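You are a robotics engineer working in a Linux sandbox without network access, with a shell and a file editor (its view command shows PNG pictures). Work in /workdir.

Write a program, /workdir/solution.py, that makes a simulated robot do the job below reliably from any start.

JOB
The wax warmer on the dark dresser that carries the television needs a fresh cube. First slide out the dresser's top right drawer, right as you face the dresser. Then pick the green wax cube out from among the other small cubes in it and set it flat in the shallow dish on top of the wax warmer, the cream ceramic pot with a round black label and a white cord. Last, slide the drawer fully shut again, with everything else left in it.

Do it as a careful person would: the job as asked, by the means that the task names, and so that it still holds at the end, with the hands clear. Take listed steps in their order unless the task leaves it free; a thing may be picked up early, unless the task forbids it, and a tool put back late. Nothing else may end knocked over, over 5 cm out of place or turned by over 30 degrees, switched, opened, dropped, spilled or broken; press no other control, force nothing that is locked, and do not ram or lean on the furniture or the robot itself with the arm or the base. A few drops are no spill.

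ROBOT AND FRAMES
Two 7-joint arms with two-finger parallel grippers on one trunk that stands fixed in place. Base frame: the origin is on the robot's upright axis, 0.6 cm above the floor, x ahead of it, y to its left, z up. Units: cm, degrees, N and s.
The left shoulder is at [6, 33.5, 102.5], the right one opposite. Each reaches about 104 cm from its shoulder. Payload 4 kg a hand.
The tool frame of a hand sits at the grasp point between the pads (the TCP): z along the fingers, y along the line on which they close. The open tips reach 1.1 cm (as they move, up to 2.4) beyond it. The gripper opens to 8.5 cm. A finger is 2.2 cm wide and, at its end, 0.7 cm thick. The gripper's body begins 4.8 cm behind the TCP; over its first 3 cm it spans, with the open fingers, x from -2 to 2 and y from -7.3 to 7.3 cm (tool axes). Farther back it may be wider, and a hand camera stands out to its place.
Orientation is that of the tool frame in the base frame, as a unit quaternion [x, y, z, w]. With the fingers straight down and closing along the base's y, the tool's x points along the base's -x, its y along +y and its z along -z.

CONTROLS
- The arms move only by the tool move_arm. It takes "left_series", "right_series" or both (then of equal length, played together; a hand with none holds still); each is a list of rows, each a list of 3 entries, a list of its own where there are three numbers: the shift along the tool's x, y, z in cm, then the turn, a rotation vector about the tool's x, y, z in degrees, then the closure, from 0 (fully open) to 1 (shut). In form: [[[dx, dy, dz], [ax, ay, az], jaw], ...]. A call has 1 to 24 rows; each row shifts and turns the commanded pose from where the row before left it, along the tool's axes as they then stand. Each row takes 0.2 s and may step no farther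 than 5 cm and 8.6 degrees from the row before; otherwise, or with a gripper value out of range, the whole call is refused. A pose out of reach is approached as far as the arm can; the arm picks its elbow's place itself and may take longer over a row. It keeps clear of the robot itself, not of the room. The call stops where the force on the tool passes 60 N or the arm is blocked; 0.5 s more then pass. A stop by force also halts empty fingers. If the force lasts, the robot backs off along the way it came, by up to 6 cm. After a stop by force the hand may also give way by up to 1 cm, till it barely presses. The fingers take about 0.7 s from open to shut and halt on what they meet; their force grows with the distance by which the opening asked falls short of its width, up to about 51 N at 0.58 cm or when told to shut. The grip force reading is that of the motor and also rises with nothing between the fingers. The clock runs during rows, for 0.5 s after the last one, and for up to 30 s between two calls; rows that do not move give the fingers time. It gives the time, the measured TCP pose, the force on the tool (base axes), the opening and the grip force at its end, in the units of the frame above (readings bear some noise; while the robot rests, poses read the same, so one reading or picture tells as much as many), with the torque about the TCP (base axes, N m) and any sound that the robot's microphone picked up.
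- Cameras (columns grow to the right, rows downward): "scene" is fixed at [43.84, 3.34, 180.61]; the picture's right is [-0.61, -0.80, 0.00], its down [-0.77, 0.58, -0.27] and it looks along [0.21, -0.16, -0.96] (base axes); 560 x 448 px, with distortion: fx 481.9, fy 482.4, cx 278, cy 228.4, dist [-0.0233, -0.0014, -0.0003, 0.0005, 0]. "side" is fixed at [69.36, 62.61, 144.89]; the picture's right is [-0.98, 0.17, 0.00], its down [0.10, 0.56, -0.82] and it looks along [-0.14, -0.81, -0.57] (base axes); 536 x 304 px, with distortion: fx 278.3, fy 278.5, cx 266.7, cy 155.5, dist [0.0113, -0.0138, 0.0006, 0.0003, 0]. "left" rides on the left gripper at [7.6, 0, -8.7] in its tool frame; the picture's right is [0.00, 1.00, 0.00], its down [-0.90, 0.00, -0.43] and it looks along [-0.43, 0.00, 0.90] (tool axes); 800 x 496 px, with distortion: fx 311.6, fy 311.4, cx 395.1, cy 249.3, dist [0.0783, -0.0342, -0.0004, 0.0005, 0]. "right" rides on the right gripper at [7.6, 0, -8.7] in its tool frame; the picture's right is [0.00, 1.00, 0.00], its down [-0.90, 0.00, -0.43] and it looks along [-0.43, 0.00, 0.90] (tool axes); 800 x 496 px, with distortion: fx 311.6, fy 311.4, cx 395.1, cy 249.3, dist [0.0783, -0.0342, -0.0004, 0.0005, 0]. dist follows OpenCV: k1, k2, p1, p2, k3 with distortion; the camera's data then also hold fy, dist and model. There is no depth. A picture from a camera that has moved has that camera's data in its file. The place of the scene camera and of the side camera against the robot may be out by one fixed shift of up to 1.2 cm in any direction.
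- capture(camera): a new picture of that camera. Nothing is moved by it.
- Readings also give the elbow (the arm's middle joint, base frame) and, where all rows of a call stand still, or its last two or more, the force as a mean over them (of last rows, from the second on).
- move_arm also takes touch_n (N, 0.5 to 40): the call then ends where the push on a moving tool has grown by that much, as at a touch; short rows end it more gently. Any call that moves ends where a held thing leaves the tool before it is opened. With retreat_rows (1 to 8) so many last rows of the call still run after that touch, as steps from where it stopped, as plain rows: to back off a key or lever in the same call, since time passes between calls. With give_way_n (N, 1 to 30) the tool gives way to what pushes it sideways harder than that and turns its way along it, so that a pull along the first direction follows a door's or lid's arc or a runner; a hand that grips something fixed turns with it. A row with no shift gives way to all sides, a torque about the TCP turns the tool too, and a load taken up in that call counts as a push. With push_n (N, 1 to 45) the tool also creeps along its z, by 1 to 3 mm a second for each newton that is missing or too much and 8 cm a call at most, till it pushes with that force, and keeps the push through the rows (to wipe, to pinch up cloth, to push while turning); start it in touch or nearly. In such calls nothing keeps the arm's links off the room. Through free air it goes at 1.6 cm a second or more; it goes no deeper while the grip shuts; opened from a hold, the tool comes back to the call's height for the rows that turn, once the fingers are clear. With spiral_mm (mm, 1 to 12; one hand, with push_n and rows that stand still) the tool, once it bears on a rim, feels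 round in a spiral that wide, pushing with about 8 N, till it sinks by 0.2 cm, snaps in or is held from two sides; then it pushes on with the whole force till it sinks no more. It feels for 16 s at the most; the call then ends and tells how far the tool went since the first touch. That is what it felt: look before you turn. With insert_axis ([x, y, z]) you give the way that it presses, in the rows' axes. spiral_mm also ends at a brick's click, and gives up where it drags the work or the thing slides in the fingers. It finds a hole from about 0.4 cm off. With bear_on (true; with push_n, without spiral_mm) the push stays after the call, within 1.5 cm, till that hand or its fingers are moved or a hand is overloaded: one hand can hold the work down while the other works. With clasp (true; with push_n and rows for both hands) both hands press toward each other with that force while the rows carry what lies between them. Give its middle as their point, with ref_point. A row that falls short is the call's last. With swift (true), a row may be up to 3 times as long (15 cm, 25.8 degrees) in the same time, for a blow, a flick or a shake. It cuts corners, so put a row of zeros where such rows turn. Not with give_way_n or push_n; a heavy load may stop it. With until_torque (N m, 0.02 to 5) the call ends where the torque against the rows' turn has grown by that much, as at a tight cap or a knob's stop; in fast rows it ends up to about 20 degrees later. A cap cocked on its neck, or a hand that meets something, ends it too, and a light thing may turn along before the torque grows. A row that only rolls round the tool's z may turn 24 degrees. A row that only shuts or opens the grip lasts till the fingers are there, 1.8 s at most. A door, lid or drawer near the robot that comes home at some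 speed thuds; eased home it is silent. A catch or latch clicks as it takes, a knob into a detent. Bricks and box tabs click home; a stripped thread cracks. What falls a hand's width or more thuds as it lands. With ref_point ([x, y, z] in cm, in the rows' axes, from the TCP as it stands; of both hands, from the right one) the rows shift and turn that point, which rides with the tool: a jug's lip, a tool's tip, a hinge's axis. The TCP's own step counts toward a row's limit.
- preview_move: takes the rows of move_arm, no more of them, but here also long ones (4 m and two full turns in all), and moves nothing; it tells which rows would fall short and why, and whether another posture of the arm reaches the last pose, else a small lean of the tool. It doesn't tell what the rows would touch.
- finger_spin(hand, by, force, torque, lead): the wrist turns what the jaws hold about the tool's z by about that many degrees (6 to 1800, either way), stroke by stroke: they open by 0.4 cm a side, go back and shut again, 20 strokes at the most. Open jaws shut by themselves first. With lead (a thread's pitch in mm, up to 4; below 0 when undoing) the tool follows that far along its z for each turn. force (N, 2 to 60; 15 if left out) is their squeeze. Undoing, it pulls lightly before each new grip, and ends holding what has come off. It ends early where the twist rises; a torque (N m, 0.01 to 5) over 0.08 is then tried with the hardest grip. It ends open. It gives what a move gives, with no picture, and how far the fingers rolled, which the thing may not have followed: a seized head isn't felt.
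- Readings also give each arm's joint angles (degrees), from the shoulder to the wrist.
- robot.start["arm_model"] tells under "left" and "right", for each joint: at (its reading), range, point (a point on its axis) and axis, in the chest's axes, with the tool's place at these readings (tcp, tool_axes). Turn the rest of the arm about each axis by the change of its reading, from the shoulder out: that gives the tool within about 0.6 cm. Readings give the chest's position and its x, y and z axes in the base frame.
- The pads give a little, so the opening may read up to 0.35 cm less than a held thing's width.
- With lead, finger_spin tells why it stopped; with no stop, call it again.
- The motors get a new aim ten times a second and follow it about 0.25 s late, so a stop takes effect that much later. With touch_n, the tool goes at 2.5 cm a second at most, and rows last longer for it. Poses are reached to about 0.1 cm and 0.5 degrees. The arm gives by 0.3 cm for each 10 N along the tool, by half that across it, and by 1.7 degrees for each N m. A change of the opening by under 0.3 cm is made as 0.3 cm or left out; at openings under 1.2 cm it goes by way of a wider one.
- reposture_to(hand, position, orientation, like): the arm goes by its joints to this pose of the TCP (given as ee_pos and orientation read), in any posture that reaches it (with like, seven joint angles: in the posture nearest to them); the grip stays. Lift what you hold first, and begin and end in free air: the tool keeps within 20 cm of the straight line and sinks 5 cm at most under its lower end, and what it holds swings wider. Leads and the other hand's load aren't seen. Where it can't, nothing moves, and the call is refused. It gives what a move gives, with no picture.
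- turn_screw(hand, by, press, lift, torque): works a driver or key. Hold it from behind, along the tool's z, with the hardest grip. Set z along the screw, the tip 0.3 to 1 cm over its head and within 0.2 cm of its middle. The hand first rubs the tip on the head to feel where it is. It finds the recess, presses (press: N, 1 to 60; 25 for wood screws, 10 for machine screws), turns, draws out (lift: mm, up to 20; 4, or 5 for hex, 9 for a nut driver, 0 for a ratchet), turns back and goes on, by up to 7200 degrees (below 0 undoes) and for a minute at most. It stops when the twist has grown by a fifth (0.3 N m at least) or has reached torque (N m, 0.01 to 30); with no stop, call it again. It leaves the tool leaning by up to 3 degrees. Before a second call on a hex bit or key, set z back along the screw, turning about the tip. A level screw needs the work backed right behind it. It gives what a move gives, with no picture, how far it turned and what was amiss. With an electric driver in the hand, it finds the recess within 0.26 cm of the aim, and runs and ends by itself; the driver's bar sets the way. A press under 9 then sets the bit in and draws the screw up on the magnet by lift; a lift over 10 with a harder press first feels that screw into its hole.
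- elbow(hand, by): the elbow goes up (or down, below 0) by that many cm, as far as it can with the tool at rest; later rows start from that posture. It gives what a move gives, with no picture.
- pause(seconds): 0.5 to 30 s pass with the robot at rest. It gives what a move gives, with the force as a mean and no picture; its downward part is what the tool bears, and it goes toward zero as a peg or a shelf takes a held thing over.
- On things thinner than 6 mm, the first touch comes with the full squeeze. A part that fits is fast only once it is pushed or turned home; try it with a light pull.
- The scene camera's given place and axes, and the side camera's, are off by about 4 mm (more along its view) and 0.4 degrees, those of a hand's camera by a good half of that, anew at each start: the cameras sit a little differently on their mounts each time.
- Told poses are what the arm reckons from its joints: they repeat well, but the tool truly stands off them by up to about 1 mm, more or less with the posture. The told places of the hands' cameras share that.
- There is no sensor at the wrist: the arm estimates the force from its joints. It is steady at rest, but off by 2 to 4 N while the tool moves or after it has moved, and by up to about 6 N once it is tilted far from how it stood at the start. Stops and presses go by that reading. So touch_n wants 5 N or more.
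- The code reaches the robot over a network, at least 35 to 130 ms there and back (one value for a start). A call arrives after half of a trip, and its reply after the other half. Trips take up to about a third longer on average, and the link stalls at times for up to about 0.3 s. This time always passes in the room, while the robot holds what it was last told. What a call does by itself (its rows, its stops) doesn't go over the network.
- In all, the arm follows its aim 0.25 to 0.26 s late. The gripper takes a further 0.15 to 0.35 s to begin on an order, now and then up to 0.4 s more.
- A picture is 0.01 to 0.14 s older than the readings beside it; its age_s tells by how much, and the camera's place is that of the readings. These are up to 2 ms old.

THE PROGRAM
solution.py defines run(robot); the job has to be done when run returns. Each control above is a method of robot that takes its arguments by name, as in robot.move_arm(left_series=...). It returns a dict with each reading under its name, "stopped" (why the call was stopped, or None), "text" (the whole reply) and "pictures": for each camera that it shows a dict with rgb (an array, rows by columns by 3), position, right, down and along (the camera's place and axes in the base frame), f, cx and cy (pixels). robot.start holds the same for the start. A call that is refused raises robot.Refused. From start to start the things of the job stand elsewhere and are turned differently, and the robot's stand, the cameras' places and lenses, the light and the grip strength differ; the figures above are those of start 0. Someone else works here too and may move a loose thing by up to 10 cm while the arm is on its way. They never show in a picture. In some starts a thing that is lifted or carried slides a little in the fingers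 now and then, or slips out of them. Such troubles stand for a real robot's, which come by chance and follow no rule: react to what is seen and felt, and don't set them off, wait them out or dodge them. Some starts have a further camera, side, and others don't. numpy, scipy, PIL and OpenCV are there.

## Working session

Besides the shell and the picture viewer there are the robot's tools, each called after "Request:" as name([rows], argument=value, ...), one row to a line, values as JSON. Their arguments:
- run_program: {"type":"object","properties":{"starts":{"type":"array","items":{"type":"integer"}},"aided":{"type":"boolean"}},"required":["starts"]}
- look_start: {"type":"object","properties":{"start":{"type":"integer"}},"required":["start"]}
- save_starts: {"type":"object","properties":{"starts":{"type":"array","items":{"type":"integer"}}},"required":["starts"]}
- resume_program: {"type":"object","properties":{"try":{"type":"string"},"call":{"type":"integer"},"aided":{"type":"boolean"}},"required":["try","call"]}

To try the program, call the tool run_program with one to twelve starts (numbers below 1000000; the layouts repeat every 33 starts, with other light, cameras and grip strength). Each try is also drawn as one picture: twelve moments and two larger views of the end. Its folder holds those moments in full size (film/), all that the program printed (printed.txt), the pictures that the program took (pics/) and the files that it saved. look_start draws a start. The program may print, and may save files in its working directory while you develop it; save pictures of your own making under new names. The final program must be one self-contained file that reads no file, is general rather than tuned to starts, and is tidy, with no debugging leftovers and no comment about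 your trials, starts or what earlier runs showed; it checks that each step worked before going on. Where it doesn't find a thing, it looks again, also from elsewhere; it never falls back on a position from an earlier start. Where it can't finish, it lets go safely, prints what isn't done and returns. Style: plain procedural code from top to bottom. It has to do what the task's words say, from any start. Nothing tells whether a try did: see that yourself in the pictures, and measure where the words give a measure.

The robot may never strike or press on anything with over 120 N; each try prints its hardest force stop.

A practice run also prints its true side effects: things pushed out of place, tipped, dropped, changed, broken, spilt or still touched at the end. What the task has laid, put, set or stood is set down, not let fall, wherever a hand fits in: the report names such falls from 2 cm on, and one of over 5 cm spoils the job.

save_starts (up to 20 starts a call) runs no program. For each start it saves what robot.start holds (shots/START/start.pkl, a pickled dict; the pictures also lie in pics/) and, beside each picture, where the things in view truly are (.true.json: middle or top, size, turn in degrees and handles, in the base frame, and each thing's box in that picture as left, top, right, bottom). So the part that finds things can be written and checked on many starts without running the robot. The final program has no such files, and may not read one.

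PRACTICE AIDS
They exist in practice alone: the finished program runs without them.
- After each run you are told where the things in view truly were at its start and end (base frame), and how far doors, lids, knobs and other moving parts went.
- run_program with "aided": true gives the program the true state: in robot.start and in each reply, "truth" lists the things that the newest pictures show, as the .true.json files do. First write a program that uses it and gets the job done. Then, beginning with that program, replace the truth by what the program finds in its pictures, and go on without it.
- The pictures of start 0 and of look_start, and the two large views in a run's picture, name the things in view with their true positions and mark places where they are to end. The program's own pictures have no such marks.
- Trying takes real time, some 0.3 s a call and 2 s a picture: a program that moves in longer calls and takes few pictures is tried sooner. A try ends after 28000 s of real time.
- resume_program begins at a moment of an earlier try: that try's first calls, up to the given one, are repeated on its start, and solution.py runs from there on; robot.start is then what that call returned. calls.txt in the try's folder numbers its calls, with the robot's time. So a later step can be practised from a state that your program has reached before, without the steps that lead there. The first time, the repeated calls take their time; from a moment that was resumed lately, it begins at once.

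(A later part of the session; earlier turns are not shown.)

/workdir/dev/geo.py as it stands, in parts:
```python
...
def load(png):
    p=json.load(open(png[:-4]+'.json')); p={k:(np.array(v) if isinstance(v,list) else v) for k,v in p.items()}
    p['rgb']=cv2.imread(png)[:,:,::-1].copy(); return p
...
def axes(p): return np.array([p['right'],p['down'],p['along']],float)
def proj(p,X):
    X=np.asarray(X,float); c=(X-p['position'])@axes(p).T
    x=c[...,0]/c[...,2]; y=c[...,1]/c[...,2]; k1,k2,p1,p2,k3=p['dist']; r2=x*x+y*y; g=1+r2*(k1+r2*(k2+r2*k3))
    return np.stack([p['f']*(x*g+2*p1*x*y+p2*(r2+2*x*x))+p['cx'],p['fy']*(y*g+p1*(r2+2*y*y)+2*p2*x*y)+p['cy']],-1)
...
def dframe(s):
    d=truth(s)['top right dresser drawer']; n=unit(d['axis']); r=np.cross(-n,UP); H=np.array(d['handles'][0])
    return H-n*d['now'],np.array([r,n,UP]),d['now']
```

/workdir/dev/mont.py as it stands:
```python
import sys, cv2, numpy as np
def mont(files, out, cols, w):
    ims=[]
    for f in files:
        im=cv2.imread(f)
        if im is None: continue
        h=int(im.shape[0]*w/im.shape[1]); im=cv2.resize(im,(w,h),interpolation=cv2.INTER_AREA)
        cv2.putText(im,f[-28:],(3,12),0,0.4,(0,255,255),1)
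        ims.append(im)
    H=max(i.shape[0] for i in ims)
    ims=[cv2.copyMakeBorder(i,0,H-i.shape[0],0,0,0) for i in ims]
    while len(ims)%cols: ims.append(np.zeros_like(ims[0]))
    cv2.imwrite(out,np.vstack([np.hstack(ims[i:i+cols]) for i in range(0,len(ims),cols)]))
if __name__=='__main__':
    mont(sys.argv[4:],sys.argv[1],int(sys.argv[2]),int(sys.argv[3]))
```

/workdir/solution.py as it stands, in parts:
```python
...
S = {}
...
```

View /workdir/dev/m1.png

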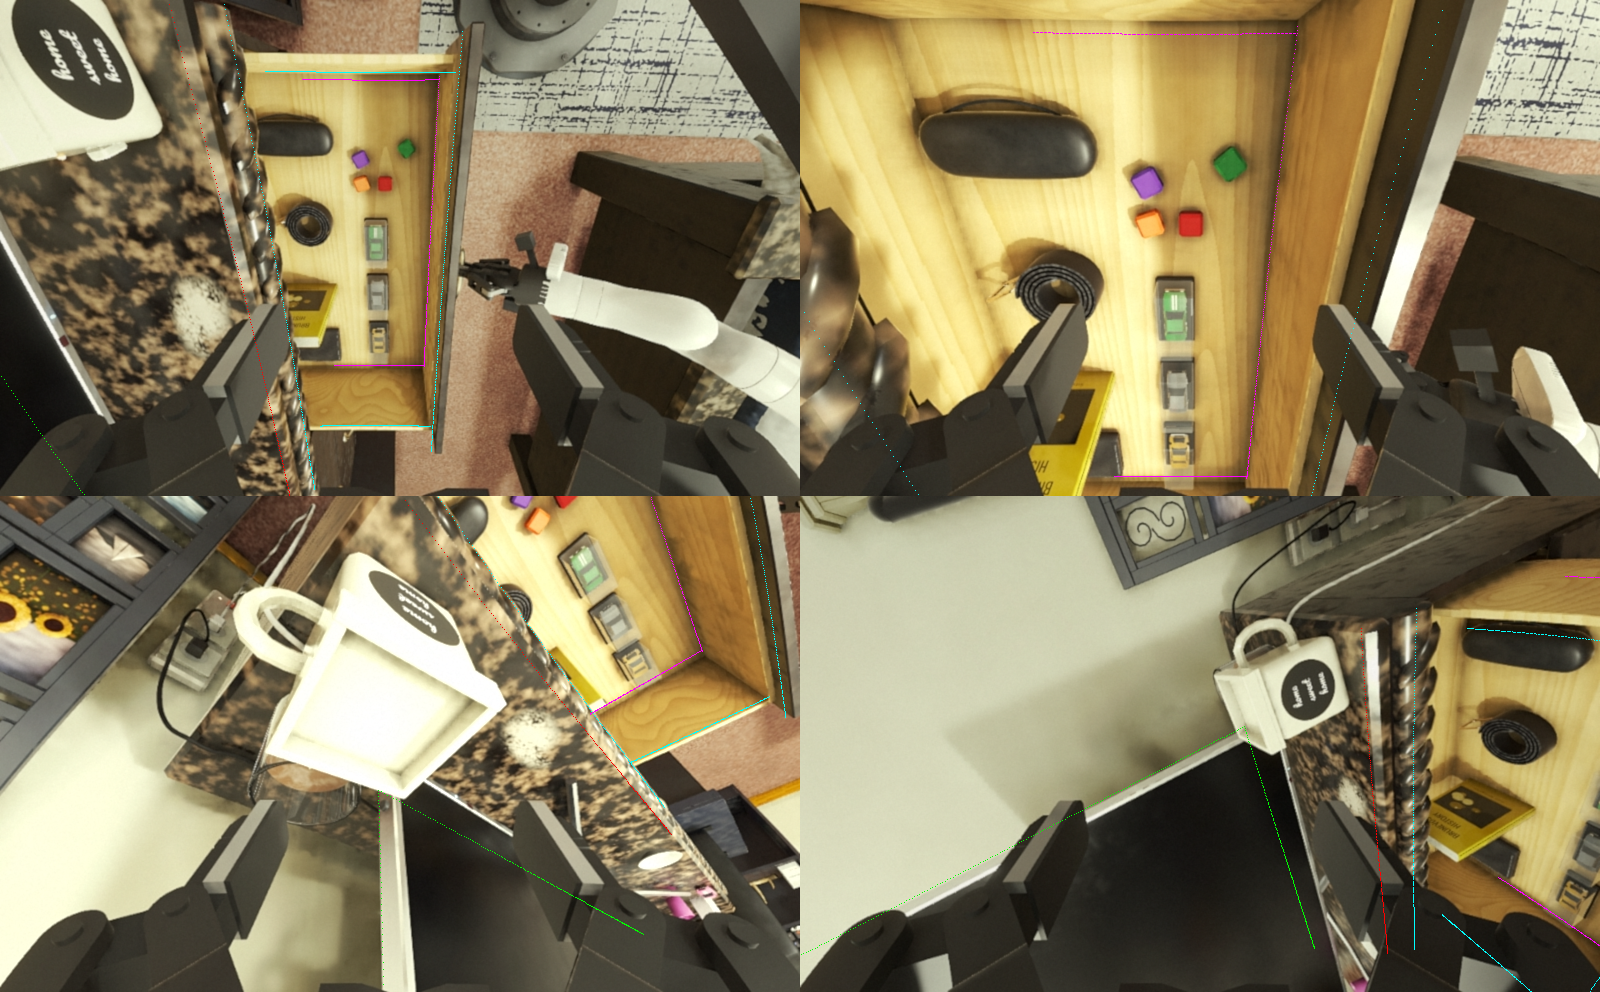

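```bash
cd /workdir/dev; cat > t4.py <<'E'
from geo import *
def brass(p,k):
    g=cv2.GaussianBlur(p['rgb'].astype(np.float32)@np.float32([.35,.5,.15]),(0,0),0.7)
    base=cv2.morphologyEx(g,cv2.MORPH_OPEN,cv2.getStructuringElement(cv2.MORPH_ELLIPSE,(k,k)))
    peak=cv2.dilate(g,np.ones((k//3|1,k//3|1),np.uint8))
    m=(g>1.25*base+12)&(g-base>0.3*(peak-base))
    return m
out=[]
for f,k in [('shots/1/pics/000_left',21),('shots/5/pics/000_left',21),('shots/10/pics/000_left',21),('shots/3/pics/000_right',21),('runs/004_start0/pics/003_left',41),('runs/004_start0/pics/006_left',61)]:
    p=load('/workdir/'+f+'.png'); m=brass(p,k); im=p['rgb']//2; im[m]=(255,255,0); out.append(im[80:400,160:640])
cv2.imwrite('m1.png',np.vstack([np.hstack(out[:3]),np.hstack(out[3:])])[:,:,::-1])
E
python3 t4.py
```

```text
(no output)
```

View /workdir/dev/m1.png

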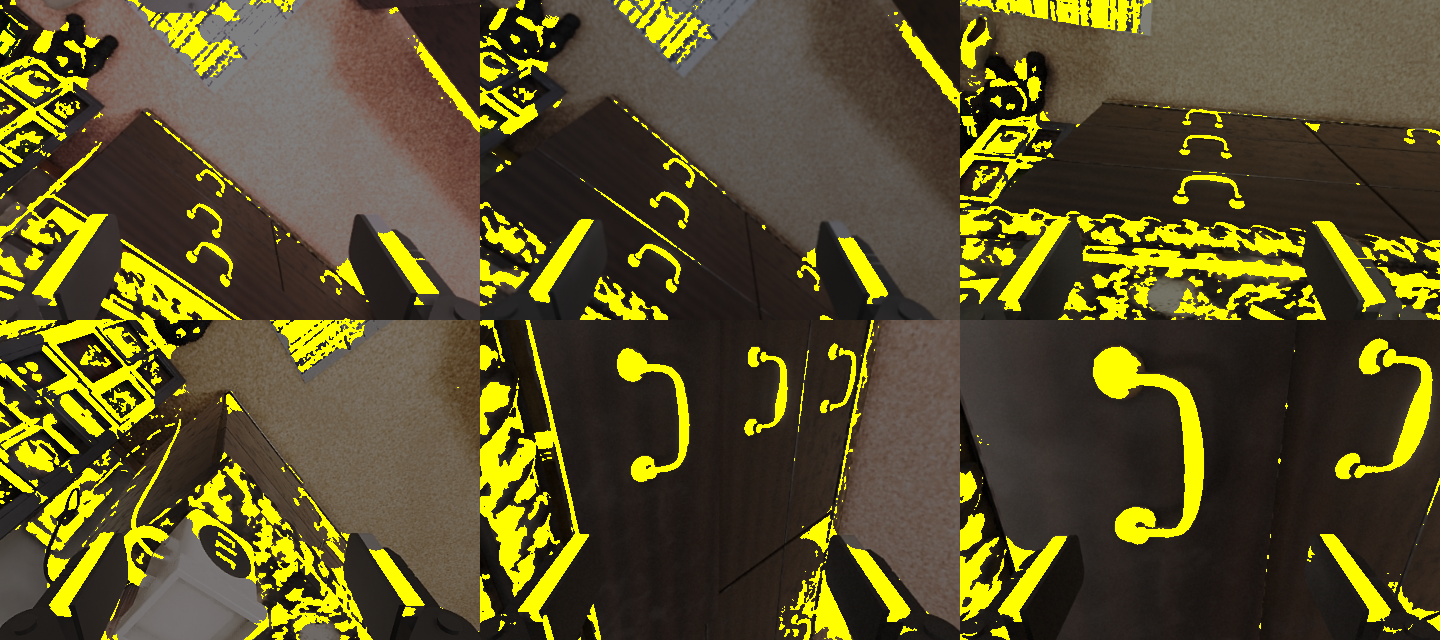

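```bash
cd /workdir/dev; cat > t5.py <<'E'
from geo import *
from t4 import brass
from scipy.optimize import least_squares
from scipy.interpolate import CubicSpline
from scipy.ndimage import map_coordinates
H0,F,now=dframe(0); H=H0+F[1]*now
V=[]
for f,k in [('runs/004_start0/pics/003_left',41),('runs/004_start0/pics/006_left',61),('runs/004_start0/pics/008_left',91),('runs/005_start0/pics/021_right',0)][:3]:
    p=load('/workdir/'+f+'.png'); m=brass(p,k).astype(np.uint8)
    sd=cv2.distanceTransform(m,cv2.DIST_L2,5)-cv2.distanceTransform(1-m,cv2.DIST_L2,5); sd=cv2.GaussianBlur(sd-0.5*np.sign(sd),(0,0),1); V.append((p,sd))
p=load('/workdir/shots/0/pics/000_left.png')
def wire(x):
    C=np.array([[0,0,0,x[0]],[2.2,x[1],x[2],x[3]],[4.2,x[4],x[5],x[6]],[x[7],x[8],1.4,x[9]],[x[10],x[11],2.4,x[12]]])
    C=np.vstack([C[:0:-1]*[-1,1,1,1],C]); return CubicSpline(np.arange(9),C)(np.linspace(0,8,33))
def res(x):
    W=wire(x[3:]); out=[]
    for p,sd in V:
        X=H+(W[:,:3]+x[:3])@F; uv=proj(p,X); t=np.gradient(uv,axis=0); t/=np.linalg.norm(t,axis=1)[:,None]; nn=t[:,::-1]*[1,-1]
        sc=p['f']/((X-p['position'])@p['along'])
        for s in (1,-1):
            q=uv+s*nn*(W[:,3]*sc)[:,None]; out.append(map_coordinates(sd,[q[:,1],q[:,0]],order=1)/sc)
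    return np.concatenate(out)
x0=np.array([0,0,0,.62,-.08,.12,.55,-.3,.5,.4,5.2,-.7,.35,5.45,-1.2,.33])
s=least_squares(res,x0,loss='soft_l1',f_scale=.05,diff_step=None,x_scale=.1); print(s.x,np.abs(s.fun).mean()); print(wire(s.x[3:])[16::2])
E
python3 t5.py
```

```text
[ 0.01 -0.16 -0.05  0.62 -0.19  0.08  0.57 -0.32  0.46  0.43  5.14 -0.69  0.38  5.29 -1.19  0.35] 0.04421100134237466
[[ 0.    0.    0.    0.62]
 [ 1.1  -0.07  0.02  0.61]
 [ 2.2  -0.19  0.08  0.57]
 [ 3.28 -0.25  0.21  0.5 ]
 [ 4.2  -0.32  0.46  0.43]
 [ 4.81 -0.47  0.88  0.39]
 [ 5.14 -0.69  1.4   0.38]
 [ 5.27 -0.94  1.94  0.37]
 [ 5.29 -1.19  2.4   0.35]]
```

```bash
cd /workdir/dev; cat > p_head.py <<'E'
"""Open the dresser's top right drawer, set its green wax cube in the warmer's dish, shut the drawer.

Units are cm, degrees and N. "Drawer axes" are (right, out, up) as seen facing the dresser.
Everything is found with the two hand cameras, and heights are confirmed by touch.
"""
import cv2
import numpy as np
from scipy.ndimage import map_coordinates
from scipy.optimize import least_squares
from scipy.spatial.transform import Rotation

UP = np.array([0.0, 0.0, 1.0])


# ---------------------------------------------------------------- geometry and cameras

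def unit(v):
    v = np.asarray(v, float)
    return v / np.linalg.norm(v, axis=-1, keepdims=True)


def heading(yaw):
    """Level unit vector(s) at that angle from the base's x."""
    a = np.radians(yaw)
    return np.stack([np.cos(a), np.sin(a), np.zeros_like(a)], -1)


def bearing(v):
    return np.degrees(np.arctan2(v[1], v[0]))


def wrap(angle, period=360.0):
    return (angle + period / 2) % period - period / 2


def facing(yaw):
    """Rows right, out, up of an upright thing whose front looks along that heading."""
    out = heading(yaw)
    return np.stack([heading(yaw + 90.0), out, np.broadcast_to(UP, out.shape)], -2)


def camera_axes(pic):
    return np.array([pic["right"], pic["down"], pic["along"]], float)


def project(pic, points):
    """Pixels of base-frame points, and the pixels per cm there. Points out of sight land far outside."""
    c = (np.asarray(points, float) - pic["position"]) @ camera_axes(pic).T
    depth = np.maximum(c[..., 2], 1e-3)
    x, y = c[..., 0] / depth, c[..., 1] / depth
    k1, k2, p1, p2, k3 = pic["dist"]
    r2 = np.minimum(x * x + y * y, 2.5)
    gain = 1 + r2 * (k1 + r2 * (k2 + r2 * k3))
    u = pic["f"] * (x * gain + 2 * p1 * x * y + p2 * (r2 + 2 * x * x)) + pic["cx"]
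    v = pic["fy"] * (y * gain + 2 * p2 * x * y + p1 * (r2 + 2 * y * y)) + pic["cy"]
    return np.clip(np.stack([u, v], -1), -1e4, 1e4), pic["f"] / depth


def rays(pic, pixels):
    pixels = np.asarray(pixels, float)
    lens = np.array([[pic["f"], 0, pic["cx"]], [0, pic["fy"], pic["cy"]], [0, 0, 1]])
    flat = cv2.undistortPoints(pixels.reshape(-1, 1, 2), lens, np.asarray(pic["dist"], float)).reshape(-1, 2)
    return unit(np.c_[flat, np.ones(len(flat))] @ camera_axes(pic)).reshape(pixels.shape[:-1] + (3,))


def at_height(pic, pixels, z):
    """Where the rays through those pixels cross the level z."""
    d = rays(pic, pixels)
    return pic["position"] + d * ((z - pic["position"][2]) / d[..., 2])[..., None]


def sample(image, pixels, outside=0.0):
    return map_coordinates(image, [pixels[..., 1], pixels[..., 0]], order=1, cval=outside)


def grey(pic):
    return cv2.GaussianBlur(pic["rgb"].astype(np.float32) @ np.float32([0.35, 0.5, 0.15]), (0, 0), 0.7)


def disc(size):
    return cv2.getStructuringElement(cv2.MORPH_ELLIPSE, (int(size) | 1, int(size) | 1))


def climb(score, start, spread, rounds=14, crowd=160):
    """Maximises a score over batches of parameter vectors by narrowing a random cloud."""
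    rng = np.random.default_rng(0)
    best = np.array(start, float)
    mean, cov = best, np.diag(np.square(spread))
    for _ in range(rounds):
        cloud = np.vstack([best, mean, rng.multivariate_normal(mean, cov, crowd)])
        scores = score(cloud)
        elite = cloud[np.argsort(-scores)[:crowd // 8]]
        best, offsets = elite[0], elite - mean
        mean, cov = elite.mean(0), 0.25 * cov + 0.75 * offsets.T @ offsets / len(elite)
    return best, scores.max()
E
cat > p_handle.py <<'E'


# ---------------------------------------------------------------- the drawer's handle

# A bail handle's centre line and radius (right, out, up, radius) from the middle of its bar; it ends in rosettes.
HALF_BAIL = np.array([[0.7, -0.05, 0.0, 0.62], [2.1, -0.18, 0.08, 0.57], [3.3, -0.25, 0.21, 0.5],
                      [4.2, -0.32, 0.46, 0.43], [4.8, -0.47, 0.88, 0.39], [5.15, -0.69, 1.4, 0.38],
                      [5.3, -1.19, 2.4, 0.35], [5.45, -2.85, 3.8, 1.3]])
BAIL = np.vstack([HALF_BAIL[::-1] * [-1, 1, 1, 1], HALF_BAIL])
# The other drawers' handles from the shut top right one, in drawer axes.
OTHER_HANDLES = np.array([[0, 0, -24.4], [0, 0, -49.6], [-73.0, 0, 0], [-73.0, 0, -24.4], [-73.0, 0, -49.6]])
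HANDLE_HEIGHTS = np.arange(56.0, 79.0, 2.0)


def brass(pic, distance):
    """Soft mask of what is thin and much brighter than its surroundings."""
    size = 4.5 * pic["f"] / distance
    level = grey(pic)
    ground = cv2.morphologyEx(level, cv2.MORPH_OPEN, disc(size))
    peak = cv2.dilate(level, disc(size / 3))
    mask = (level > 1.25 * ground + 12) & (level - ground > 0.3 * (peak - ground))
    return cv2.GaussianBlur(mask.astype(np.float32), (0, 0), 0.8)


def bail_match(pic, mask, bars, yaws, slack):
    """For each handle pose, from 0 to 1: brass along its line and none on either side of it."""
    line, scale = project(pic, bars[..., None, :] + BAIL[:, :3] @ facing(yaws))
    across = unit(np.gradient(line, axis=-2) + 1e-9)[..., ::-1] * [1, -1]
    side = across * ((BAIL[:, 3] + slack) * scale + 1.0)[..., None]
    beside = sample(mask, line + side) + sample(mask, line - side)
    return np.maximum((sample(mask, line) - 0.7 * beside).mean(-1), 0.0)


def front_match(views, poses, slack):
    """Matches per view and handle, for rows of (top right bar's x, y, z, the front's heading, how far it is out)."""
    offsets = np.concatenate([np.zeros((len(poses), 1, 3)), OTHER_HANDLES - poses[:, 4, None, None] * [0, 1, 0]], 1)
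    bars = poses[:, None, :3] + offsets @ facing(poses[:, 3])
    return np.array([bail_match(pic, mask, bars, poses[:, 3:4], slack) for pic, mask in views])


def handle_guesses(pic, mask):
    """The best poses of single handles in one picture, tried on every patch of brass."""
    count, labels, stats, centres = cv2.connectedComponentsWithStats((mask > 0.25).astype(np.uint8))
    guesses = []
    for i in range(1, count):
        if not (60 < stats[i, 4] < 4000 and 18 < stats[i, 2:4].max() < 160) or rays(pic, centres[i])[2] > -0.1:
            continue
        middles = at_height(pic, centres[i], HANDLE_HEIGHTS + 2.0)
        yaws = bearing(pic["position"] - middles[0]) + np.arange(-84.0, 85.0, 8.0)
        bars = middles[:, None] - np.array([0, -1.4, 2.0]) @ facing(yaws)
        scores = bail_match(pic, mask, bars, yaws, 0.7)
        row, column = np.unravel_index(scores.argmax(), scores.shape)
        guesses.append((scores.max(), np.r_[bars[row, column], yaws[column]]))
    return [guess for _, guess in sorted(guesses, key=lambda g: -g[0])[:8]]


def find_front(pics):
    """Rough pose of the top right handle from pictures taken anywhere, or None."""
    views = [(pic, brass(pic, 65.0)) for pic in pics]
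    best, most = None, 0.0
    for view in views:
        for guess in handle_guesses(*view):
            guess, score = climb(lambda p: bail_match(*view, p[:, :3], p[:, 3], 0.5), guess, [1, 1, 2, 6], 10)
            if score < 0.55:
                continue
            ray = unit(guess[:3] - view[0]["position"])
            grid = np.array([np.r_[guess[:3] + ray * far, guess[3] + turn, out] for far in np.arange(-6, 6.1, 1.0)
                             for turn in (-6, -3, 0, 3, 6) for out in np.arange(0, 15, 0.7)])
            guess = grid[front_match([view], grid, 0.7).sum((0, 2)).argmax()]
            guess, score = climb(lambda p: front_match(views, p, 0.5).sum((0, 2)), guess, [0.5, 0.5, 0.7, 2, 0.5])
            handles_seen = (front_match(views, guess[None], 0.5).max(0)[0] > 0.4).sum()
            if score > most and handles_seen >= 2 and HANDLE_HEIGHTS[0] < guess[2] < HANDLE_HEIGHTS[-1]:
                best, most = guess, score
    return best


def fit_front(pics, guess):
    """Exact pose of the top right handle from near pictures, or None if they don't show it there."""
    views = [(pic, brass(pic, np.linalg.norm(guess[:3] - pic["position"]))) for pic in pics]
    weights = np.r_[2.0, np.ones(len(OTHER_HANDLES))]
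    pose = guess
    for slack, spread in ((0.8, 1.0), (0.4, 0.4), (0.1, 0.15)):
        pose, _ = climb(lambda p: front_match(views, p, slack).sum(0) @ weights, pose,
                        spread * np.array([1, 1, 1, 2, 1]), crowd=240)
    top_matches = front_match(views, pose[None], 0.4)[:, 0, 0]
    return pose if (top_matches > 0.6).sum() >= min(2, len(pics)) else None
E
cat p_head.py p_handle.py > sol.py; cat > t6.py <<'E'
import sys,time,pickle,os
import geo, numpy as np, sol
for s in range(26):
    st=pickle.load(open(f'/workdir/shots/{s}/start.pkl','rb')); t=time.time()
    pics=[st['pictures'][k] for k in ('left','right')]
    g=sol.find_front(pics); H0,F,now=geo.dframe(s); H=H0+F[1]*now
    if g is None: print(s,None); continue
    m=sol.front_match([(p,sol.brass(p,65)) for p in pics],g[None],.5)[:,0]
    print(s,F@(g[:3]-H),'%.1f %.1f'%(sol.wrap(g[3]-sol.bearing(F[1])),g[4]-now),m[0],m[1],'%.1fs'%(time.time()-t))
E
python3 t6.py
```

```text
0 [-1.02 -1.65 -1.97] -4.2 0.0 [0.78 0.84 0.78 0.   0.14 0.09] [0.   0.   0.   0.   0.03 0.  ] 0.5s
1 [0.68 0.84 1.42] 0.4 0.2 [0.84 0.88 0.79 0.8  0.63 0.41] [0.51 0.72 0.16 0.   0.   0.  ] 0.7s
2 [-0.    0.7   1.26] 0.2 0.1 [0.8  0.86 0.48 0.68 0.54 0.43] [0.15 0.13 0.   0.   0.   0.  ] 0.6s
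3 [0.88 0.81 1.61] 0.2 0.2 [0.84 0.9  0.69 0.85 0.67 0.56] [0.35 0.62 0.   0.   0.   0.  ] 0.6s
4 [1.03 0.96 1.8 ] -0.3 0.1 [0.88 0.89 0.63 0.76 0.62 0.48] [0.42 0.46 0.   0.   0.   0.  ] 0.6s
5 [0.41 0.78 1.44] -0.5 0.3 [0.8  0.92 0.76 0.   0.74 0.6 ] [0.25 0.55 0.17 0.   0.   0.  ] 0.5s
6 [0.39 0.86 1.86] -0.1 0.2 [0.87 0.92 0.7  0.89 0.52 0.49] [0.44 0.56 0.14 0.   0.   0.  ] 0.6s
7 [0.31 0.5  2.02] 0.3 0.5 [0.71 0.88 0.81 0.65 0.66 0.43] [0.46 0.39 0.08 0.   0.   0.  ] 0.7s
8 [0.6  0.86 0.86] -0.3 0.4 [0.89 0.86 0.7  0.   0.   0.  ] [0.   0.73 0.07 0.   0.68 0.04] 0.5s
9 [0.55 1.   1.59] -0.1 0.5 [0.83 0.88 0.68 0.32 0.21 0.19] [0.   0.51 0.09 0.   0.1  0.04] 0.4s
10 [0.49 0.81 1.39] 0.2 0.0 [0.89 0.87 0.76 0.65 0.61 0.32] [0.73 0.72 0.26 0.   0.   0.  ] 0.6s
11 [0.56 0.48 0.99] 0.4 0.3 [0.78 0.76 0.67 0.74 0.6  0.48] [0.4  0.62 0.14 0.   0.   0.  ] 0.6s
12 [0.15 0.41 0.24] 0.2 0.1 [0.91 0.76 0.69 0.   0.07 0.04] [0.91 0.64 0.47 0.   0.   0.  ] 0.5s
13 [0.18 0.39 1.12] -0.3 0.2 [0.8  0.88 0.57 0.77 0.51 0.44] [0.69 0.74 0.27 0.03 0.   0.  ] 0.8s
14 [0.5  0.41 0.58] 0.4 0.3 [0.89 0.89 0.61 0.66 0.73 0.59] [0.15 0.36 0.09 0.03 0.   0.  ] 0.5s
15 [0.33 0.75 1.41] 0.3 0.3 [0.8  0.9  0.82 0.68 0.66 0.49] [0.11 0.2  0.   0.   0.   0.  ] 0.6s
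16 [0.75 0.74 1.75] 0.2 0.4 [0.85 0.93 0.8  0.77 0.76 0.6 ] [0.41 0.69 0.3  0.   0.   0.  ] 0.7s
17 [1.13 0.96 1.43] 0.1 0.2 [0.87 0.84 0.7  0.1  0.8  0.49] [0.72 0.39 0.13 0.12 0.   0.  ] 0.6s
18 [0.95 0.67 1.72] -0.2 0.4 [0.81 0.86 0.56 0.23 0.77 0.62] [0.87 0.35 0.04 0.   0.   0.  ] 0.5s
19 [0.02 1.15 1.66] 0.5 0.5 [0.84 0.92 0.77 0.53 0.69 0.57] [0.19 0.23 0.   0.   0.   0.  ] 0.6s
20 [0.77 0.65 1.08] -0.3 0.1 [0.93 0.9  0.57 0.29 0.64 0.52] [0.07 0.5  0.12 0.28 0.   0.  ] 0.5s
21 [0.87 0.87 2.46] 0.2 0.4 [0.82 0.84 0.57 0.   0.   0.  ] [0.   0.53 0.27 0.05 0.26 0.11] 0.4s
22 [0.98 0.96 2.29] 0.2 0.2 [0.88 0.85 0.6  0.79 0.73 0.55] [0.59 0.51 0.14 0.   0.   0.  ] 0.8s
23 [0.11 0.22 0.48] 0.5 0.1 [0.68 0.88 0.71 0.57 0.64 0.56] [0.81 0.73 0.24 0.   0.   0.  ] 0.5s
24 [0.5  0.82 1.48] 0.4 0.1 [0.79 0.88 0.8  0.29 0.35 0.21] [0.88 0.81 0.23 0.   0.   0.  ] 0.6s
25 [0.7  0.98 1.47] -0.2 0.1 [0.89 0.86 0.66 0.63 0.74 0.52] [0.54 0.47 0.33 0.   0.   0.  ] 0.6s
```

```bash
cd /workdir/dev; cat > t7.py <<'E'
import sys,time,pickle,os
import geo, numpy as np, sol
D=[]
for s in range(26):
    st=pickle.load(open(f'/workdir/shots/{s}/start.pkl','rb')); H0,F,now=geo.dframe(s)
    for k in ('left','right'):
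        p=st['pictures'][k]; D.append((p,sol.brass(p,65),H0,F,now))
for j,o in enumerate(np.vstack([[0,0,0],sol.OTHER_HANDLES])):
    def sc(P):
        return sum(sol.bail_match(p,m,H0+(P+(j==0)*now*np.array([0,1,0]))@F,np.full(len(P),sol.bearing(F[1])),0.3) for p,m,H0,F,now in D)
    print(o,sol.climb(sc,o,[.7,.5,.9]))
E
python3 t7.py
```

```text
[0. 0. 0.] (array([0.48, 0.5 , 0.74]), np.float32(28.360098))
[  0.    0.  -24.4] (array([  0.54,   0.58, -23.  ]), np.float32(28.076021))
[  0.    0.  -49.6] (array([  0.5 ,   0.41, -48.19]), np.float32(15.357616))
[-73.   0.   0.] (array([-73.49,   0.34,   0.64]), np.float32(7.9984646))
[-73.    0.  -24.4] (array([-74.39,  -0.1 , -24.02]), np.float32(10.44331))
[-73.    0.  -49.6] (array([-73.04,   0.5 , -47.76]), np.float32(8.478624))
```

```bash
cd /workdir/dev; sed -i 's/^OTHER_HANDLES = .*/OTHER_HANDLES = np.array([[0, 0, -24.1], [0, 0, -48.9], [-73.8, 0, 0], [-73.8, 0, -24.1], [-73.8, 0, -48.9]])/' p_handle.py
cat > p_move.py <<'E'


# ---------------------------------------------------------------- moving the arms

FULL_OPENING = 8.5
WRIST_BEHIND_TCP = 31.0
readings = {}   # the newest readings of the robot
openings = {}   # the opening last asked of each hand


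def tcp(hand):
    return np.array(readings[hand + "_ee_pos"], float)


def tool_axes(hand):
    return Rotation.from_quat(readings[hand + "_orientation"]).as_matrix()


def force(hand):
    return np.array(readings[hand + "_force"], float)


def shoulder(hand):
    return np.array(readings["chest position"]) + [6.0, 33.5 if hand == "left" else -33.5, 0.0]


def aim(fingers, camera_side):
    """Tool axes (as columns) with the fingers along one direction and the camera towards another."""
    z = unit(fingers)
    y = unit(np.cross(z, camera_side))
    return np.column_stack([np.cross(y, z), y, z])


def unrolled(hand, position, fingers):
    """Tool axes with the camera turned away from the shoulder, where the last joint is in mid range."""
    away = (position - WRIST_BEHIND_TCP * fingers - shoulder(hand)) * [1, 1, 0]
    return Rotation.align_vectors([fingers], [-UP])[0].as_matrix() @ aim(-UP, away)


def roll_of(hand, position, axes):
    x = unrolled(hand, position, axes[:, 2]).T @ axes[:, 0]
    return bearing(x)


def path_rows(hand, waypoints, step):
    """Rows of move_arm through (position, axes) waypoints, rolling the way that the last joint allows."""
    position, axes = tcp(hand), tool_axes(hand)
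    roll = roll_of(hand, position, axes)
    last_joint = readings[hand + "_joint angles"][6] * (1 if hand == "left" else -1)
    if abs(roll) > 120 and abs(last_joint) > 100:
        roll = last_joint + wrap(roll - last_joint)
    closure = float(np.clip(1 - openings[hand] / FULL_OPENING, 0, 1))
    rows = []
    for goal, goal_axes in waypoints:
        start, fingers, goal_roll = position, axes[:, 2], roll_of(hand, goal, goal_axes)
        count = max(1, int(np.ceil(np.linalg.norm(goal - start) / step)))
        while True:
            shares = np.linspace(0, 1, count + 1)
            places = start + shares[:, None] * (goal - start)
            turns = [unrolled(hand, place, unit(fingers + s * (goal_axes[:, 2] - fingers)))
                     @ Rotation.from_euler("z", roll + s * (goal_roll - roll), degrees=True).as_matrix()
                     for place, s in zip(places, shares)]
            spins = [Rotation.from_matrix(a.T @ b).as_rotvec(degrees=True) for a, b in zip(turns, turns[1:])]
            if max(np.linalg.norm(spins, axis=1)) < 8.0:
                break
            count += 1 + count // 8
        rows += [[(turn.T @ (goal - start) / count).tolist(), spin.tolist(), closure] for turn, spin in zip(turns, spins)]
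        position, axes, roll = goal, goal_axes, goal_roll
    return rows


def play(robot, hand, rows, **options):
    """Plays rows in as few calls as it takes. Returns why they were stopped, or None."""
    for first in range(0, len(rows), 24):
        readings.update(robot.move_arm(**{hand + "_series": rows[first:first + 24]}, **options))
        trace(hand)
        if readings["stopped"]:
            return readings["stopped"]
    return None


def move(robot, hand, *waypoints, step=4.0, **options):
    return play(robot, hand, path_rows(hand, waypoints, step), **options)


def set_opening(robot, hand, opening):
    openings[hand] = opening
    play(robot, hand, [[[0, 0, 0], [0, 0, 0], float(np.clip(1 - opening / FULL_OPENING, 0, 1))]])
    return readings[hand + "_grip_width"]


def look(robot, hand):
    reply = robot.capture(camera=hand)
    keep(reply)
    return reply["pictures"][hand]
E
cat > p_dbg.py <<'E'


import pickle, json
np.set_printoptions(precision=2, suppress=True, linewidth=200)
LOG = []
def trace(hand):
    r = readings
    LOG.append({k: v for k, v in r.items() if k not in ('pictures', 'arm_model')})
    pickle.dump(LOG, open('log.pkl', 'wb'))
    print('  %.1f' % r['time_s'], hand, tcp(hand), 'F', r[hand + '_force'], 'w', r[hand + '_grip_width'], r[hand + '_finger_force'], 'J', r[hand + '_joint angles'], 'E', r[hand + '_elbow'], r['stopped'], [l for l in r['text'].split('\n') if 'reach' in l or 'sound' in l or 'heard' in l])
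SHOTS = []
def keep(reply):
    SHOTS.append({'truth': reply.get('truth'), 'cam': list(reply['pictures']), 'time': readings['time_s']})
    pickle.dump(SHOTS, open('shots.pkl', 'wb'))
def thing(r, name):
    return [t for t in r['truth'] if t['name'] == name][0]
E
cat > r1.py <<'E'


def run(robot):
    readings.update(robot.start)
    openings.update(left=FULL_OPENING, right=FULL_OPENING)
    d = thing(robot.start, 'top right dresser drawer'); Ht = np.array(d['handles'][0]); Ft = facing(bearing(d['axis']))
    def err(g): print('FRONT', Ft @ (g[:3] - Ht), '%.2f %.2f' % (wrap(g[3] - bearing(d['axis'])), g[4] - d['now']))
    g = find_front([robot.start['pictures'][k] for k in ('left', 'right')]); err(g)
    F = facing(g[3]); right, out = F[0], F[1]
    pics = []
    move(robot, 'left', (g[:3] + np.array([0, 26, 28]) @ F, aim(np.array([-1.0, -0.8, -1.0]) @ F, -right)))
    pics.append(look(robot, 'left'))
    move(robot, 'left', (g[:3] + np.array([-5, 18, 18]) @ F, aim(np.array([0, -1.0, -1.0]) @ F, -right)))
    pics.append(look(robot, 'left'))
    fingers = np.array([0, -np.cos(np.radians(30)), -0.5]) @ F
    move(robot, 'left', (g[:3] + np.array([10, 13, 7]) @ F, aim(fingers, -right)))
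    pics.append(look(robot, 'left'))
    g = fit_front(pics, g); err(g)
    F = facing(g[3]); right, out = F[0], F[1]
    fingers = np.array([0, -np.cos(np.radians(30)), -0.5]) @ F
    A = aim(fingers, -right)
    move(robot, 'left', (g[:3] - 8 * fingers, A))
    pics.append(look(robot, 'left'))
    g = fit_front(pics, g); err(g)
    F = facing(g[3]); right, out = F[0], F[1]
    set_opening(robot, 'left', 3.4)
    move(robot, 'left', (g[:3] - 0.5 * fingers, A), step=1.0)
    set_opening(robot, 'left', 0)
    H0 = g[:3] - out * g[4]
    move(robot, 'left', (H0 + out * 28 - 0.5 * fingers, A), step=1.2)
    set_opening(robot, 'left', 3.4)
    move(robot, 'left', (tcp('left') - 6 * fingers, A), step=2)
    set_opening(robot, 'left', 8.5)
    look(robot, 'left')
    P = lambda *a: H0 + np.array(a) @ F
    dish = P(30.7, -11, 34.5)
    hand = min(('left', 'right'), key=lambda h: np.linalg.norm(dish - shoulder(h)))
    if hand == 'left':
        move(robot, 'left', (P(0, 32, 30), aim(fingers - UP, -right)))
    for spot in [(20, 16, 24), (14, 14, 17)]:
        away = unit((P(*spot) - shoulder(hand)) * [1, 1, 0])
        A = aim(-UP + 0.36 * away, away)
        if spot[2] > 20: move(robot, hand, (P(26, 18, 44), A))
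        move(robot, hand, (P(*spot), A))
        look(robot, hand)
    away = unit((dish - shoulder(hand)) * [1, 1, 0])
    A = aim(-UP + 0.36 * away, away)
    move(robot, hand, (P(24, 14, 44), A), (dish - away * 18 + UP * 14, A))
    look(robot, hand)
    move(robot, hand, (dish - away * 5 + UP * 14, A))
    look(robot, hand)
    move(robot, hand, (dish + UP * 8, A))
    look(robot, hand)
E
cat p_head.py p_handle.py p_move.py p_dbg.py r1.py > ../solution.py; python3 -c "
import sys; sys.path.insert(0,'/workdir'); import solution as S, pickle
for s in range(26):
    st=pickle.load(open(f'/workdir/shots/{s}/start.pkl','rb')); S.readings.update(st)
    print(s,[(round(S.roll_of(h,S.tcp(h),S.tool_axes(h))),st[h+'_joint angles'][6]) for h in ('left','right')],end='; ')
"
```

```text
0 [(156, 152.0), (-164, 148.1)]; 1 [(153, 151.9), (-139, 138.9)]; 2 [(151, 144.7), (-163, 140.7)]; 3 [(144, 143.8), (-164, 148.3)]; 4 [(152, 152.7), (-140, 140.2)]; 5 [(158, 150.2), (-158, 151.1)]; 6 [(162, 143.1), (-149, 150.1)]; 7 [(147, 147.8), (-160, 146.0)]; 8 [(152, 152.7), (-151, 143.9)]; 9 [(151, 152.0), (-155, 147.4)]; 10 [(-157, -148.9), (-135, 135.7)]; 11 [(145, 146.1), (-150, 151.3)]; 12 [(145, 145.1), (-148, 148.5)]; 13 [(155, 148.7), (-144, 144.9)]; 14 [(161, 156.4), (-151, 144.1)]; 15 [(142, 142.5), (-162, 156.9)]; 16 [(162, 160.0), (-144, 144.5)]; 17 [(144, 142.4), (-147, 148.0)]; 18 [(143, 141.6), (-145, 143.4)]; 19 [(164, 164.2), (-146, 146.4)]; 20 [(144, 143.8), (-159, 145.8)]; 21 [(163, 145.1), (-141, 140.9)]; 22 [(144, 145.1), (-157, 146.0)]; 23 [(157, 148.5), (-149, 150.5)]; 24 [(153, 148.5), (-137, 137.1)]; 25 [(152, 145.9), (-152, 153.5)]; 
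```

Request:
run_program(starts=[1,10], aided=true)

```text
start 1: the program ran to its end; ended at 47 s after 28 calls; force stops 0; side effects: none; picture: runs/007_start1/film.png
truly, at the start (base frame, cm): top right dresser drawer middle [88.9, 4.7, 66.4], slid to 5.37 (shut 0.0, open 28.9); wax warmer dish top [67.5, -17.4, 101.6], turned -122.0 degrees; wax warmer middle [66.2, -19.5, 96.4], turned -122.0 degrees
truly, at the end (base frame, cm): top right dresser drawer middle [72.4, 20.5, 66.4], slid to 28.25 (shut 0.0, open 28.9); wax cube middle [70.7, 26.4, 60.9], turned 63.0 degrees; wax warmer dish top [67.5, -17.4, 101.6], turned -122.0 degrees; wax warmer middle [66.2, -19.5, 96.4], turned -122.0 degrees; television power button middle [80.2, -17.2, 100.5], slid to -0.0 (shut 0.0, open 0.2); wax warmer switch middle [68.8, -11.6, 93.4], turned to -12.0 degrees (shut -12.0, open 12.0); jar candle middle [78.6, -24.6, 94.9], turned -134.0 degrees; cased model car middle [71.1, 17.3, 62.4], turned -134.0 degrees; cased model car middle [80.1, 26.7, 62.4], turned -134.0 degrees; wax cube middle [61.3, 10.0, 60.9], turned -134.0 degrees; wax cube middle [64.6, 6.9, 60.9], turned -116.0 degrees; cased model car middle [89.1, 36.0, 62.4], turned -134.0 degrees; wax cube middle [61.5, 3.6, 60.9], turned -107.0 degrees; rolled belt middle [78.2, 4.9, 61.9], turned -44.0 degrees; paperback middle [89.3, 16.4, 68.9], turned -134.0 degrees; television cord middle [88.2, -35.7, 80.4]
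truly, parts that move: top right dresser drawer slides from 0 (shut) to 289 (open) mm: 53.7 at the start, 53.7 to 282.5 on the way, 282.5 at the end; wax warmer switch turns from -12 (shut) to 12 (open) degrees: -12 at the start, -12 to -12 on the way, -12 at the end; middle right dresser drawer slides from 0 (shut) to 289 (open) mm: 0 at the start, 0 to 0 on the way, 0 at the end; television power button slides from 0 (shut) to 2 (open) mm: -0 at the start, -0 to -0 on the way, -0 at the end
95.94] F [1.7, -0.4, 0.5] w 8.52 0.0 J [-44.0, 34.6, -67.0, 133.4, 124.3, 48.8, -175.4] E [22.21, 49.9, 137.5] None []
  13.2 left [66.37 32.17 85.8 ] F [1.3, -0.3, 0.3] w 8.52 0.1 J [-33.2, 45.8, -23.8, 101.0, 119.2, -25.9, -153.4] E [30.8, 49.89, 132.01] None []
  15.4 left [59.71 17.97 74.86] F [1.0, -0.7, -2.6] w 8.52 0.0 J [-53.1, 107.2, -77.1, 121.2, 151.1, 38.1, -137.3] E [29.41, 65.89, 90.6] None []
FRONT [-0.36  0.43  0.29] 0.14 -0.13
  17.4 left [71.83 21.5  71.18] F [1.1, 3.1, -0.4] w 8.52 0.0 J [-45.6, 97.7, -68.0, 94.7, 137.3, 11.8, -130.9] E [34.51, 63.49, 97.42] None []
FRONT [-0.37  0.45  0.27] 0.13 -0.12
  19.6 left [71.79 21.47 71.21] F [0.7, 2.8, -0.1] w 3.45 0.1 J [-45.7, 97.9, -68.3, 94.9, 137.6, 12.2, -130.9] E [34.49, 63.6, 97.3] None []
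  21.8 left [76.56 17.04 67.58] F [1.4, 0.6, -0.3] w 3.45 0.1 J [-36.5, 102.2, -69.1, 83.2, 136.2, 10.5, -129.0] E [38.6, 58.29, 94.19] None []
  23.1 left [76.56 17.02 67.6 ] F [1.4, -0.4, 0.3] w 1.23 74.6 J [-36.5, 102.1, -69.1, 83.2, 136.6, 10.6, -128.7] E [38.6, 58.29, 94.19] None []
  27.7 left [60.05 32.83 67.59] F [4.9, 1.6, 0.7] w 1.23 74.8 J [-68.2, 99.7, -59.7, 107.7, 139.9, 6.0, -120.5] E [20.6, 71.91, 95.9] None []
  29.3 left [60.04 32.83 67.58] F [1.0, -0.4, 0.4] w 3.35 0.0 J [-68.2, 99.8, -59.7, 107.7, 139.9, 6.0, -120.1] E [20.6, 71.91, 95.9] None []
  30.7 left [56.09 36.31 70.61] F [1.7, -0.2, -1.2] w 3.35 0.0 J [-73.8, 91.7, -55.4, 112.2, 135.4, -1.0, -120.7] E [17.01, 73.59, 101.69] None []
  32.2 left [56.12 36.29 70.59] F [1.8, 0.1, -1.3] w 8.52 0.1 J [-73.7, 91.7, -55.4, 112.1, 135.4, -1.0, -120.7] E [17.01, 73.59, 101.69] None []
  36.7 right [ 49.67   6.79 111.18] F [-3.4, -0.4, -0.3] w 8.52 0.0 J [53.6, 24.4, 18.7, 67.2, -9.1, 70.0, 4.9] E [16.89, -19.2, 140.7] None []
  38.4 right [55.25  9.76 91.38] F [-0.8, -1.8, 1.6] w 8.52 0.5 J [49.1, 39.8, 15.0, 78.3, -15.0, 43.7, 11.2] E [24.09, -12.92, 134.7] None []
  39.6 right [60.88 12.73 84.29] F [-2.5, 0.5, 0.4] w 8.52 0.3 J [46.0, 52.4, 13.7, 66.4, -16.4, 43.0, 10.9] E [29.6, -9.29, 128.01] None []
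  44.0 right [ 50.08 -21.31 115.68] F [-1.3, -3.6, 1.0] w 8.52 0.0 J [44.5, 4.9, 33.9, 85.0, -4.5, 71.2, 5.0] E [9.3, -30.7, 144.41] None []
  46.2 right [ 62.45 -18.14 115.81] F [-2.0, -2.1, 1.4] w 8.52 0.0 J [34.3, 25.1, 36.0, 60.3, -18.7, 79.4, 11.9] E [21.38, -23.29, 140.39] None []
  47.3 right [ 67.48 -16.64 109.84] F [-1.8, -0.9, 0.3] w 8.52 0.0 J [31.2, 32.6, 33.7, 59.3, -22.0, 73.2, 13.4] E [25.99, -21.61, 137.71] None []

start 10: the program ran to its end; ended at 37 s after 29 calls; force stops 0; side effects: none; picture: runs/007_start10/film.png
truly, at the start (base frame, cm): top right dresser drawer middle [77.8, 49.5, 65.4], slid to 0.0 (shut 0.0, open 28.9); wax warmer dish top [69.7, 19.4, 100.5], turned -83.0 degrees; wax warmer middle [70.0, 16.9, 95.4], turned -83.0 degrees; wax warmer switch middle [67.0, 24.7, 92.4], turned to -12.0 degrees (shut -12.0, open 12.0); television power button middle [79.5, 27.5, 99.5], slid to -0.0 (shut 0.0, open 0.2); jar candle middle [82.9, 20.8, 94.0], turned -95.0 degrees
truly, at the end (base frame, cm): top right dresser drawer middle [77.8, 49.5, 65.4], slid to 0.0 (shut 0.0, open 28.9); wax warmer dish top [69.7, 19.4, 100.5], turned -83.0 degrees; wax warmer middle [70.0, 16.9, 95.4], turned -83.0 degrees; television power button middle [79.5, 27.5, 99.5], slid to -0.0 (shut 0.0, open 0.2); wax warmer switch middle [67.0, 24.7, 92.4], turned to -12.0 degrees (shut -12.0, open 12.0); jar candle middle [82.9, 20.8, 94.0], turned -95.0 degrees; television cord middle [96.6, 18.2, 79.2]
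truly, parts that move: top right dresser drawer slides from 0 (shut) to 289 (open) mm: 0 at the start, 0 to 0 on the way, 0 at the end; wax warmer switch turns from -12 (shut) to 12 (open) degrees: -12 at the start, -12 to -12 on the way, -12 at the end; television power button slides from 0 (shut) to 2 (open) mm: -0 at the start, -0 to -0 on the way, -0 at the end
2.0, 2.5, -0.3] w 3.37 0.0 J [-175.1, -55.6, -83.8, 143.2, 81.7, -90.8, -142.4] E [40.8, 28.9, 125.7] None ['left hand out of reach, approached as far as the arm can: row 1 (row 1: joint 1, 4 at its end (1 is at the shoulder); short by 0.8 cm and 1.0 degrees)']
  17.7 left [40.96 54.33 89.53] F [-1.5, 3.7, -0.6] w 0.0 56.0 J [-175.3, -55.6, -84.0, 143.5, 81.4, -91.0, -141.8] E [40.89, 29.01, 125.8] None []
  18.5 left [40.95 54.32 89.53] F [-1.6, 3.5, -0.6] w 0.0 56.6 J [-175.3, -55.6, -84.0, 143.5, 81.4, -91.0, -141.8] E [40.9, 29.01, 125.69] None ['left hand out of reach, approached as far as the arm can: row 1 (row 1: joint 1, 4 at its end (1 is at the shoulder); short by 1.2 cm and 1.0 degrees)']
  19.9 left [40.95 54.33 89.53] F [-1.5, 3.6, -0.5] w 3.4 0.1 J [-175.3, -55.6, -84.0, 143.5, 81.4, -91.0, -141.8] E [40.9, 29.01, 125.69] None []
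  20.7 left [40.95 54.33 89.53] F [-1.6, 3.5, -0.5] w 3.4 0.0 J [-175.3, -55.6, -84.0, 143.5, 81.4, -91.0, -141.8] E [40.9, 29.01, 125.69] None ['left hand out of reach, approached as far as the arm can: row 1 (row 1: joint 1, 4 at its end (1 is at the shoulder); short by 1.5 cm and 6.0 degrees)']
  22.3 left [40.95 54.33 89.53] F [-1.5, 3.5, -0.5] w 8.53 0.1 J [-175.3, -55.6, -84.0, 143.5, 81.4, -91.0, -141.8] E [40.9, 29.01, 125.69] None []
  23.3 left [39.96 54.04 90.27] F [0.5, 2.7, -1.1] w 8.53 0.0 J [-175.4, -50.6, -84.5, 143.0, 85.3, -86.8, -139.7] E [38.68, 29.19, 128.7] None ['left hand out of reach, approached as far as the arm can: row 1 (row 1: joint 1, 4 at its end (1 is at the shoulder); short by 2.4 cm and 3.0 degrees)']
  26.9 left [ 40.36  26.75 110.46] F [-0.5, 3.9, -1.1] w 8.53 0.2 J [-105.8, -49.2, -46.1, 105.6, 127.7, -98.9, -124.2] E [14.08, 1.91, 129.59] None []
  28.9 left [42.87 32.55 90.35] F [-2.0, -0.3, 1.4] w 8.53 0.1 J [-123.7, -56.5, -72.2, 130.7, 106.3, -77.3, -97.8] E [24.89, 3.0, 125.2] None []
  31.0 left [45.36 38.36 83.5 ] F [-0.4, 0.8, 0.7] w 8.53 0.0 J [-138.9, -51.3, -96.9, 131.3, 95.1, -57.4, -94.9] E [30.2, 10.2, 128.32] None []
  33.9 left [ 51.33  23.47 114.82] F [-2.6, 1.0, 0.2] w 8.53 0.0 J [-114.4, -36.8, -73.2, 82.8, 129.6, -91.9, -135.8] E [15.69, 9.19, 135.8] None []
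  35.4 left [ 63.97  20.75 115.  ] F [-3.3, 2.7, -0.9] w 8.53 0.1 J [-136.5, -44.8, -87.5, 57.9, 117.9, -97.3, -146.9] E [27.11, 11.41, 131.89] None []
  37.3 left [ 68.8   19.6  108.94] F [-2.0, 1.0, -1.8] w 8.53 0.1 J [-142.2, -44.7, -108.2, 56.7, 127.4, -84.6, -151.6] E [28.89, 13.49, 132.01] None []
```

```bash
cd /workdir; head -5 runs/007_start1/printed.txt | cut -c1-330; echo; head -10 runs/007_start10/printed.txt | cut -c1-300;  python3 dev/mont.py dev/m1.png 2 700 $(ls runs/007_start1/pics/*_right.png | tail -5 | sed 3d)
```

```text
FRONT [0.59 0.63 0.9 ] 0.17 0.01
  6.2 left [ 50.17  30.44 102.59] F [1.0, -1.5, 0.1] w 8.52 0.0 J [24.7, -0.9, 13.4, 125.2, 33.1, 22.0, -31.7] E [5.79, 33.67, 144.61] None []
  11.0 left [57.29 34.23 95.94] F [1.7, -0.4, 0.5] w 8.52 0.0 J [-44.0, 34.6, -67.0, 133.4, 124.3, 48.8, -175.4] E [22.21, 49.9, 137.5] None []
  13.2 left [66.37 32.17 85.8 ] F [1.3, -0.3, 0.3] w 8.52 0.1 J [-33.2, 45.8, -23.8, 101.0, 119.2, -25.9, -153.4] E [30.8, 49.89, 132.01] None []
  15.4 left [59.71 17.97 74.86] F [1.0, -0.7, -2.6] w 8.52 0.0 J [-53.1, 107.2, -77.1, 121.2, 151.1, 38.1, -137.3] E [29.41, 65.89, 90.6] None []

FRONT [0.51 0.77 0.93] 0.02 -0.01
  4.0 left [35.72 51.91 98.26] F [0.0, 0.4, 1.5] w 8.53 0.0 J [-13.4, -7.7, 0.9, 144.9, 77.2, 21.6, -169.9] E [0.39, 32.19, 144.21] None ['left hand out of reach, approached as far as the arm can: row 12 (row 12: joint 4 at its end (1 is at the shoulder); short by 0.9 cm and 5.0 degrees)']
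  9.8 left [40.05 55.08 90.41] F [-0.8, 0.6, 1.1] w 8.53 0.0 J [-175.1, -44.2, -90.5, 142.6, 82.9, -76.6, -141.5] E [35.6, 29.3, 132.21] None ['left hand out of reach, approached as far as the arm can: row 5 (row 5: joint 1, 4 at its end (1 is at the shoulder); short by 0.5 cm and 1.0 degrees)']
  11.1 left [40.27 54.64 90.1 ] F [-1.4, 1.9, -1.0] w 8.53 0.1 J [-175.0, -52.1, -84.4, 143.4, 83.0, -87.2, -142.2] E [39.4, 29.0, 127.81] None ['left hand out of reach, approached as far as the arm can: row 1 (row 1: joint 1, 4 at its end (1 is at the shoulder); short by 3.2 cm and 4.0 degrees)']
FRONT [-0.05  0.84  0.47] 0.37 -0.06
  12.4 left [40.46 54.53 89.91] F [-2.5, 2.2, 1.4] w 8.53 0.1 J [-175.2, -53.4, -84.0, 143.3, 82.8, -88.8, -142.1] E [40.0, 29.08, 127.0] None ['left hand out of reach, approached as far as the arm can: row 1 (row 1: joint 1, 4 at its end (1 is at the shoulder); short by 3.7 cm and 4.0 degrees)']
FRONT [-0.06  0.81  0.43] 0.41 -0.08
  14.7 left [40.46 54.53 89.91] F [-2.6, 2.2, 1.5] w 3.37 0.0 J [-175.3, -53.4, -84.0, 143.3, 82.8, -88.8, -142.1] E [40.0, 29.08, 127.0] None []
  15.5 left [40.77 54.4  89.71] F [-2.0, 2.2, 1.1] w 3.37 0.1 J [-175.2, -53.8, -84.8, 143.2, 82.1, -88.8, -141.9] E [40.09, 29.01, 126.79] None ['left hand out of reach, approached as far as the arm can: row 1 (row 1: joint 1, 4 at its end (1 is at the shoulder); short by 0.6 cm and 1.0 degrees)']
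  16.3 left [40.95 54.32 89.53] F [-2.0, 2.5, -0.3] w 3.37 0.0 J [-175.1, -55.6, -83.8, 143.2, 81.7, -90.8, -142.4] E [40.8, 28.9, 125.7] None ['left hand out of reach, approached as far as the arm can: row 1 (row 1: joint 1, 4 at its end (1 is at the shoulder); short by 0.8 cm and 1.0 degrees)']
```

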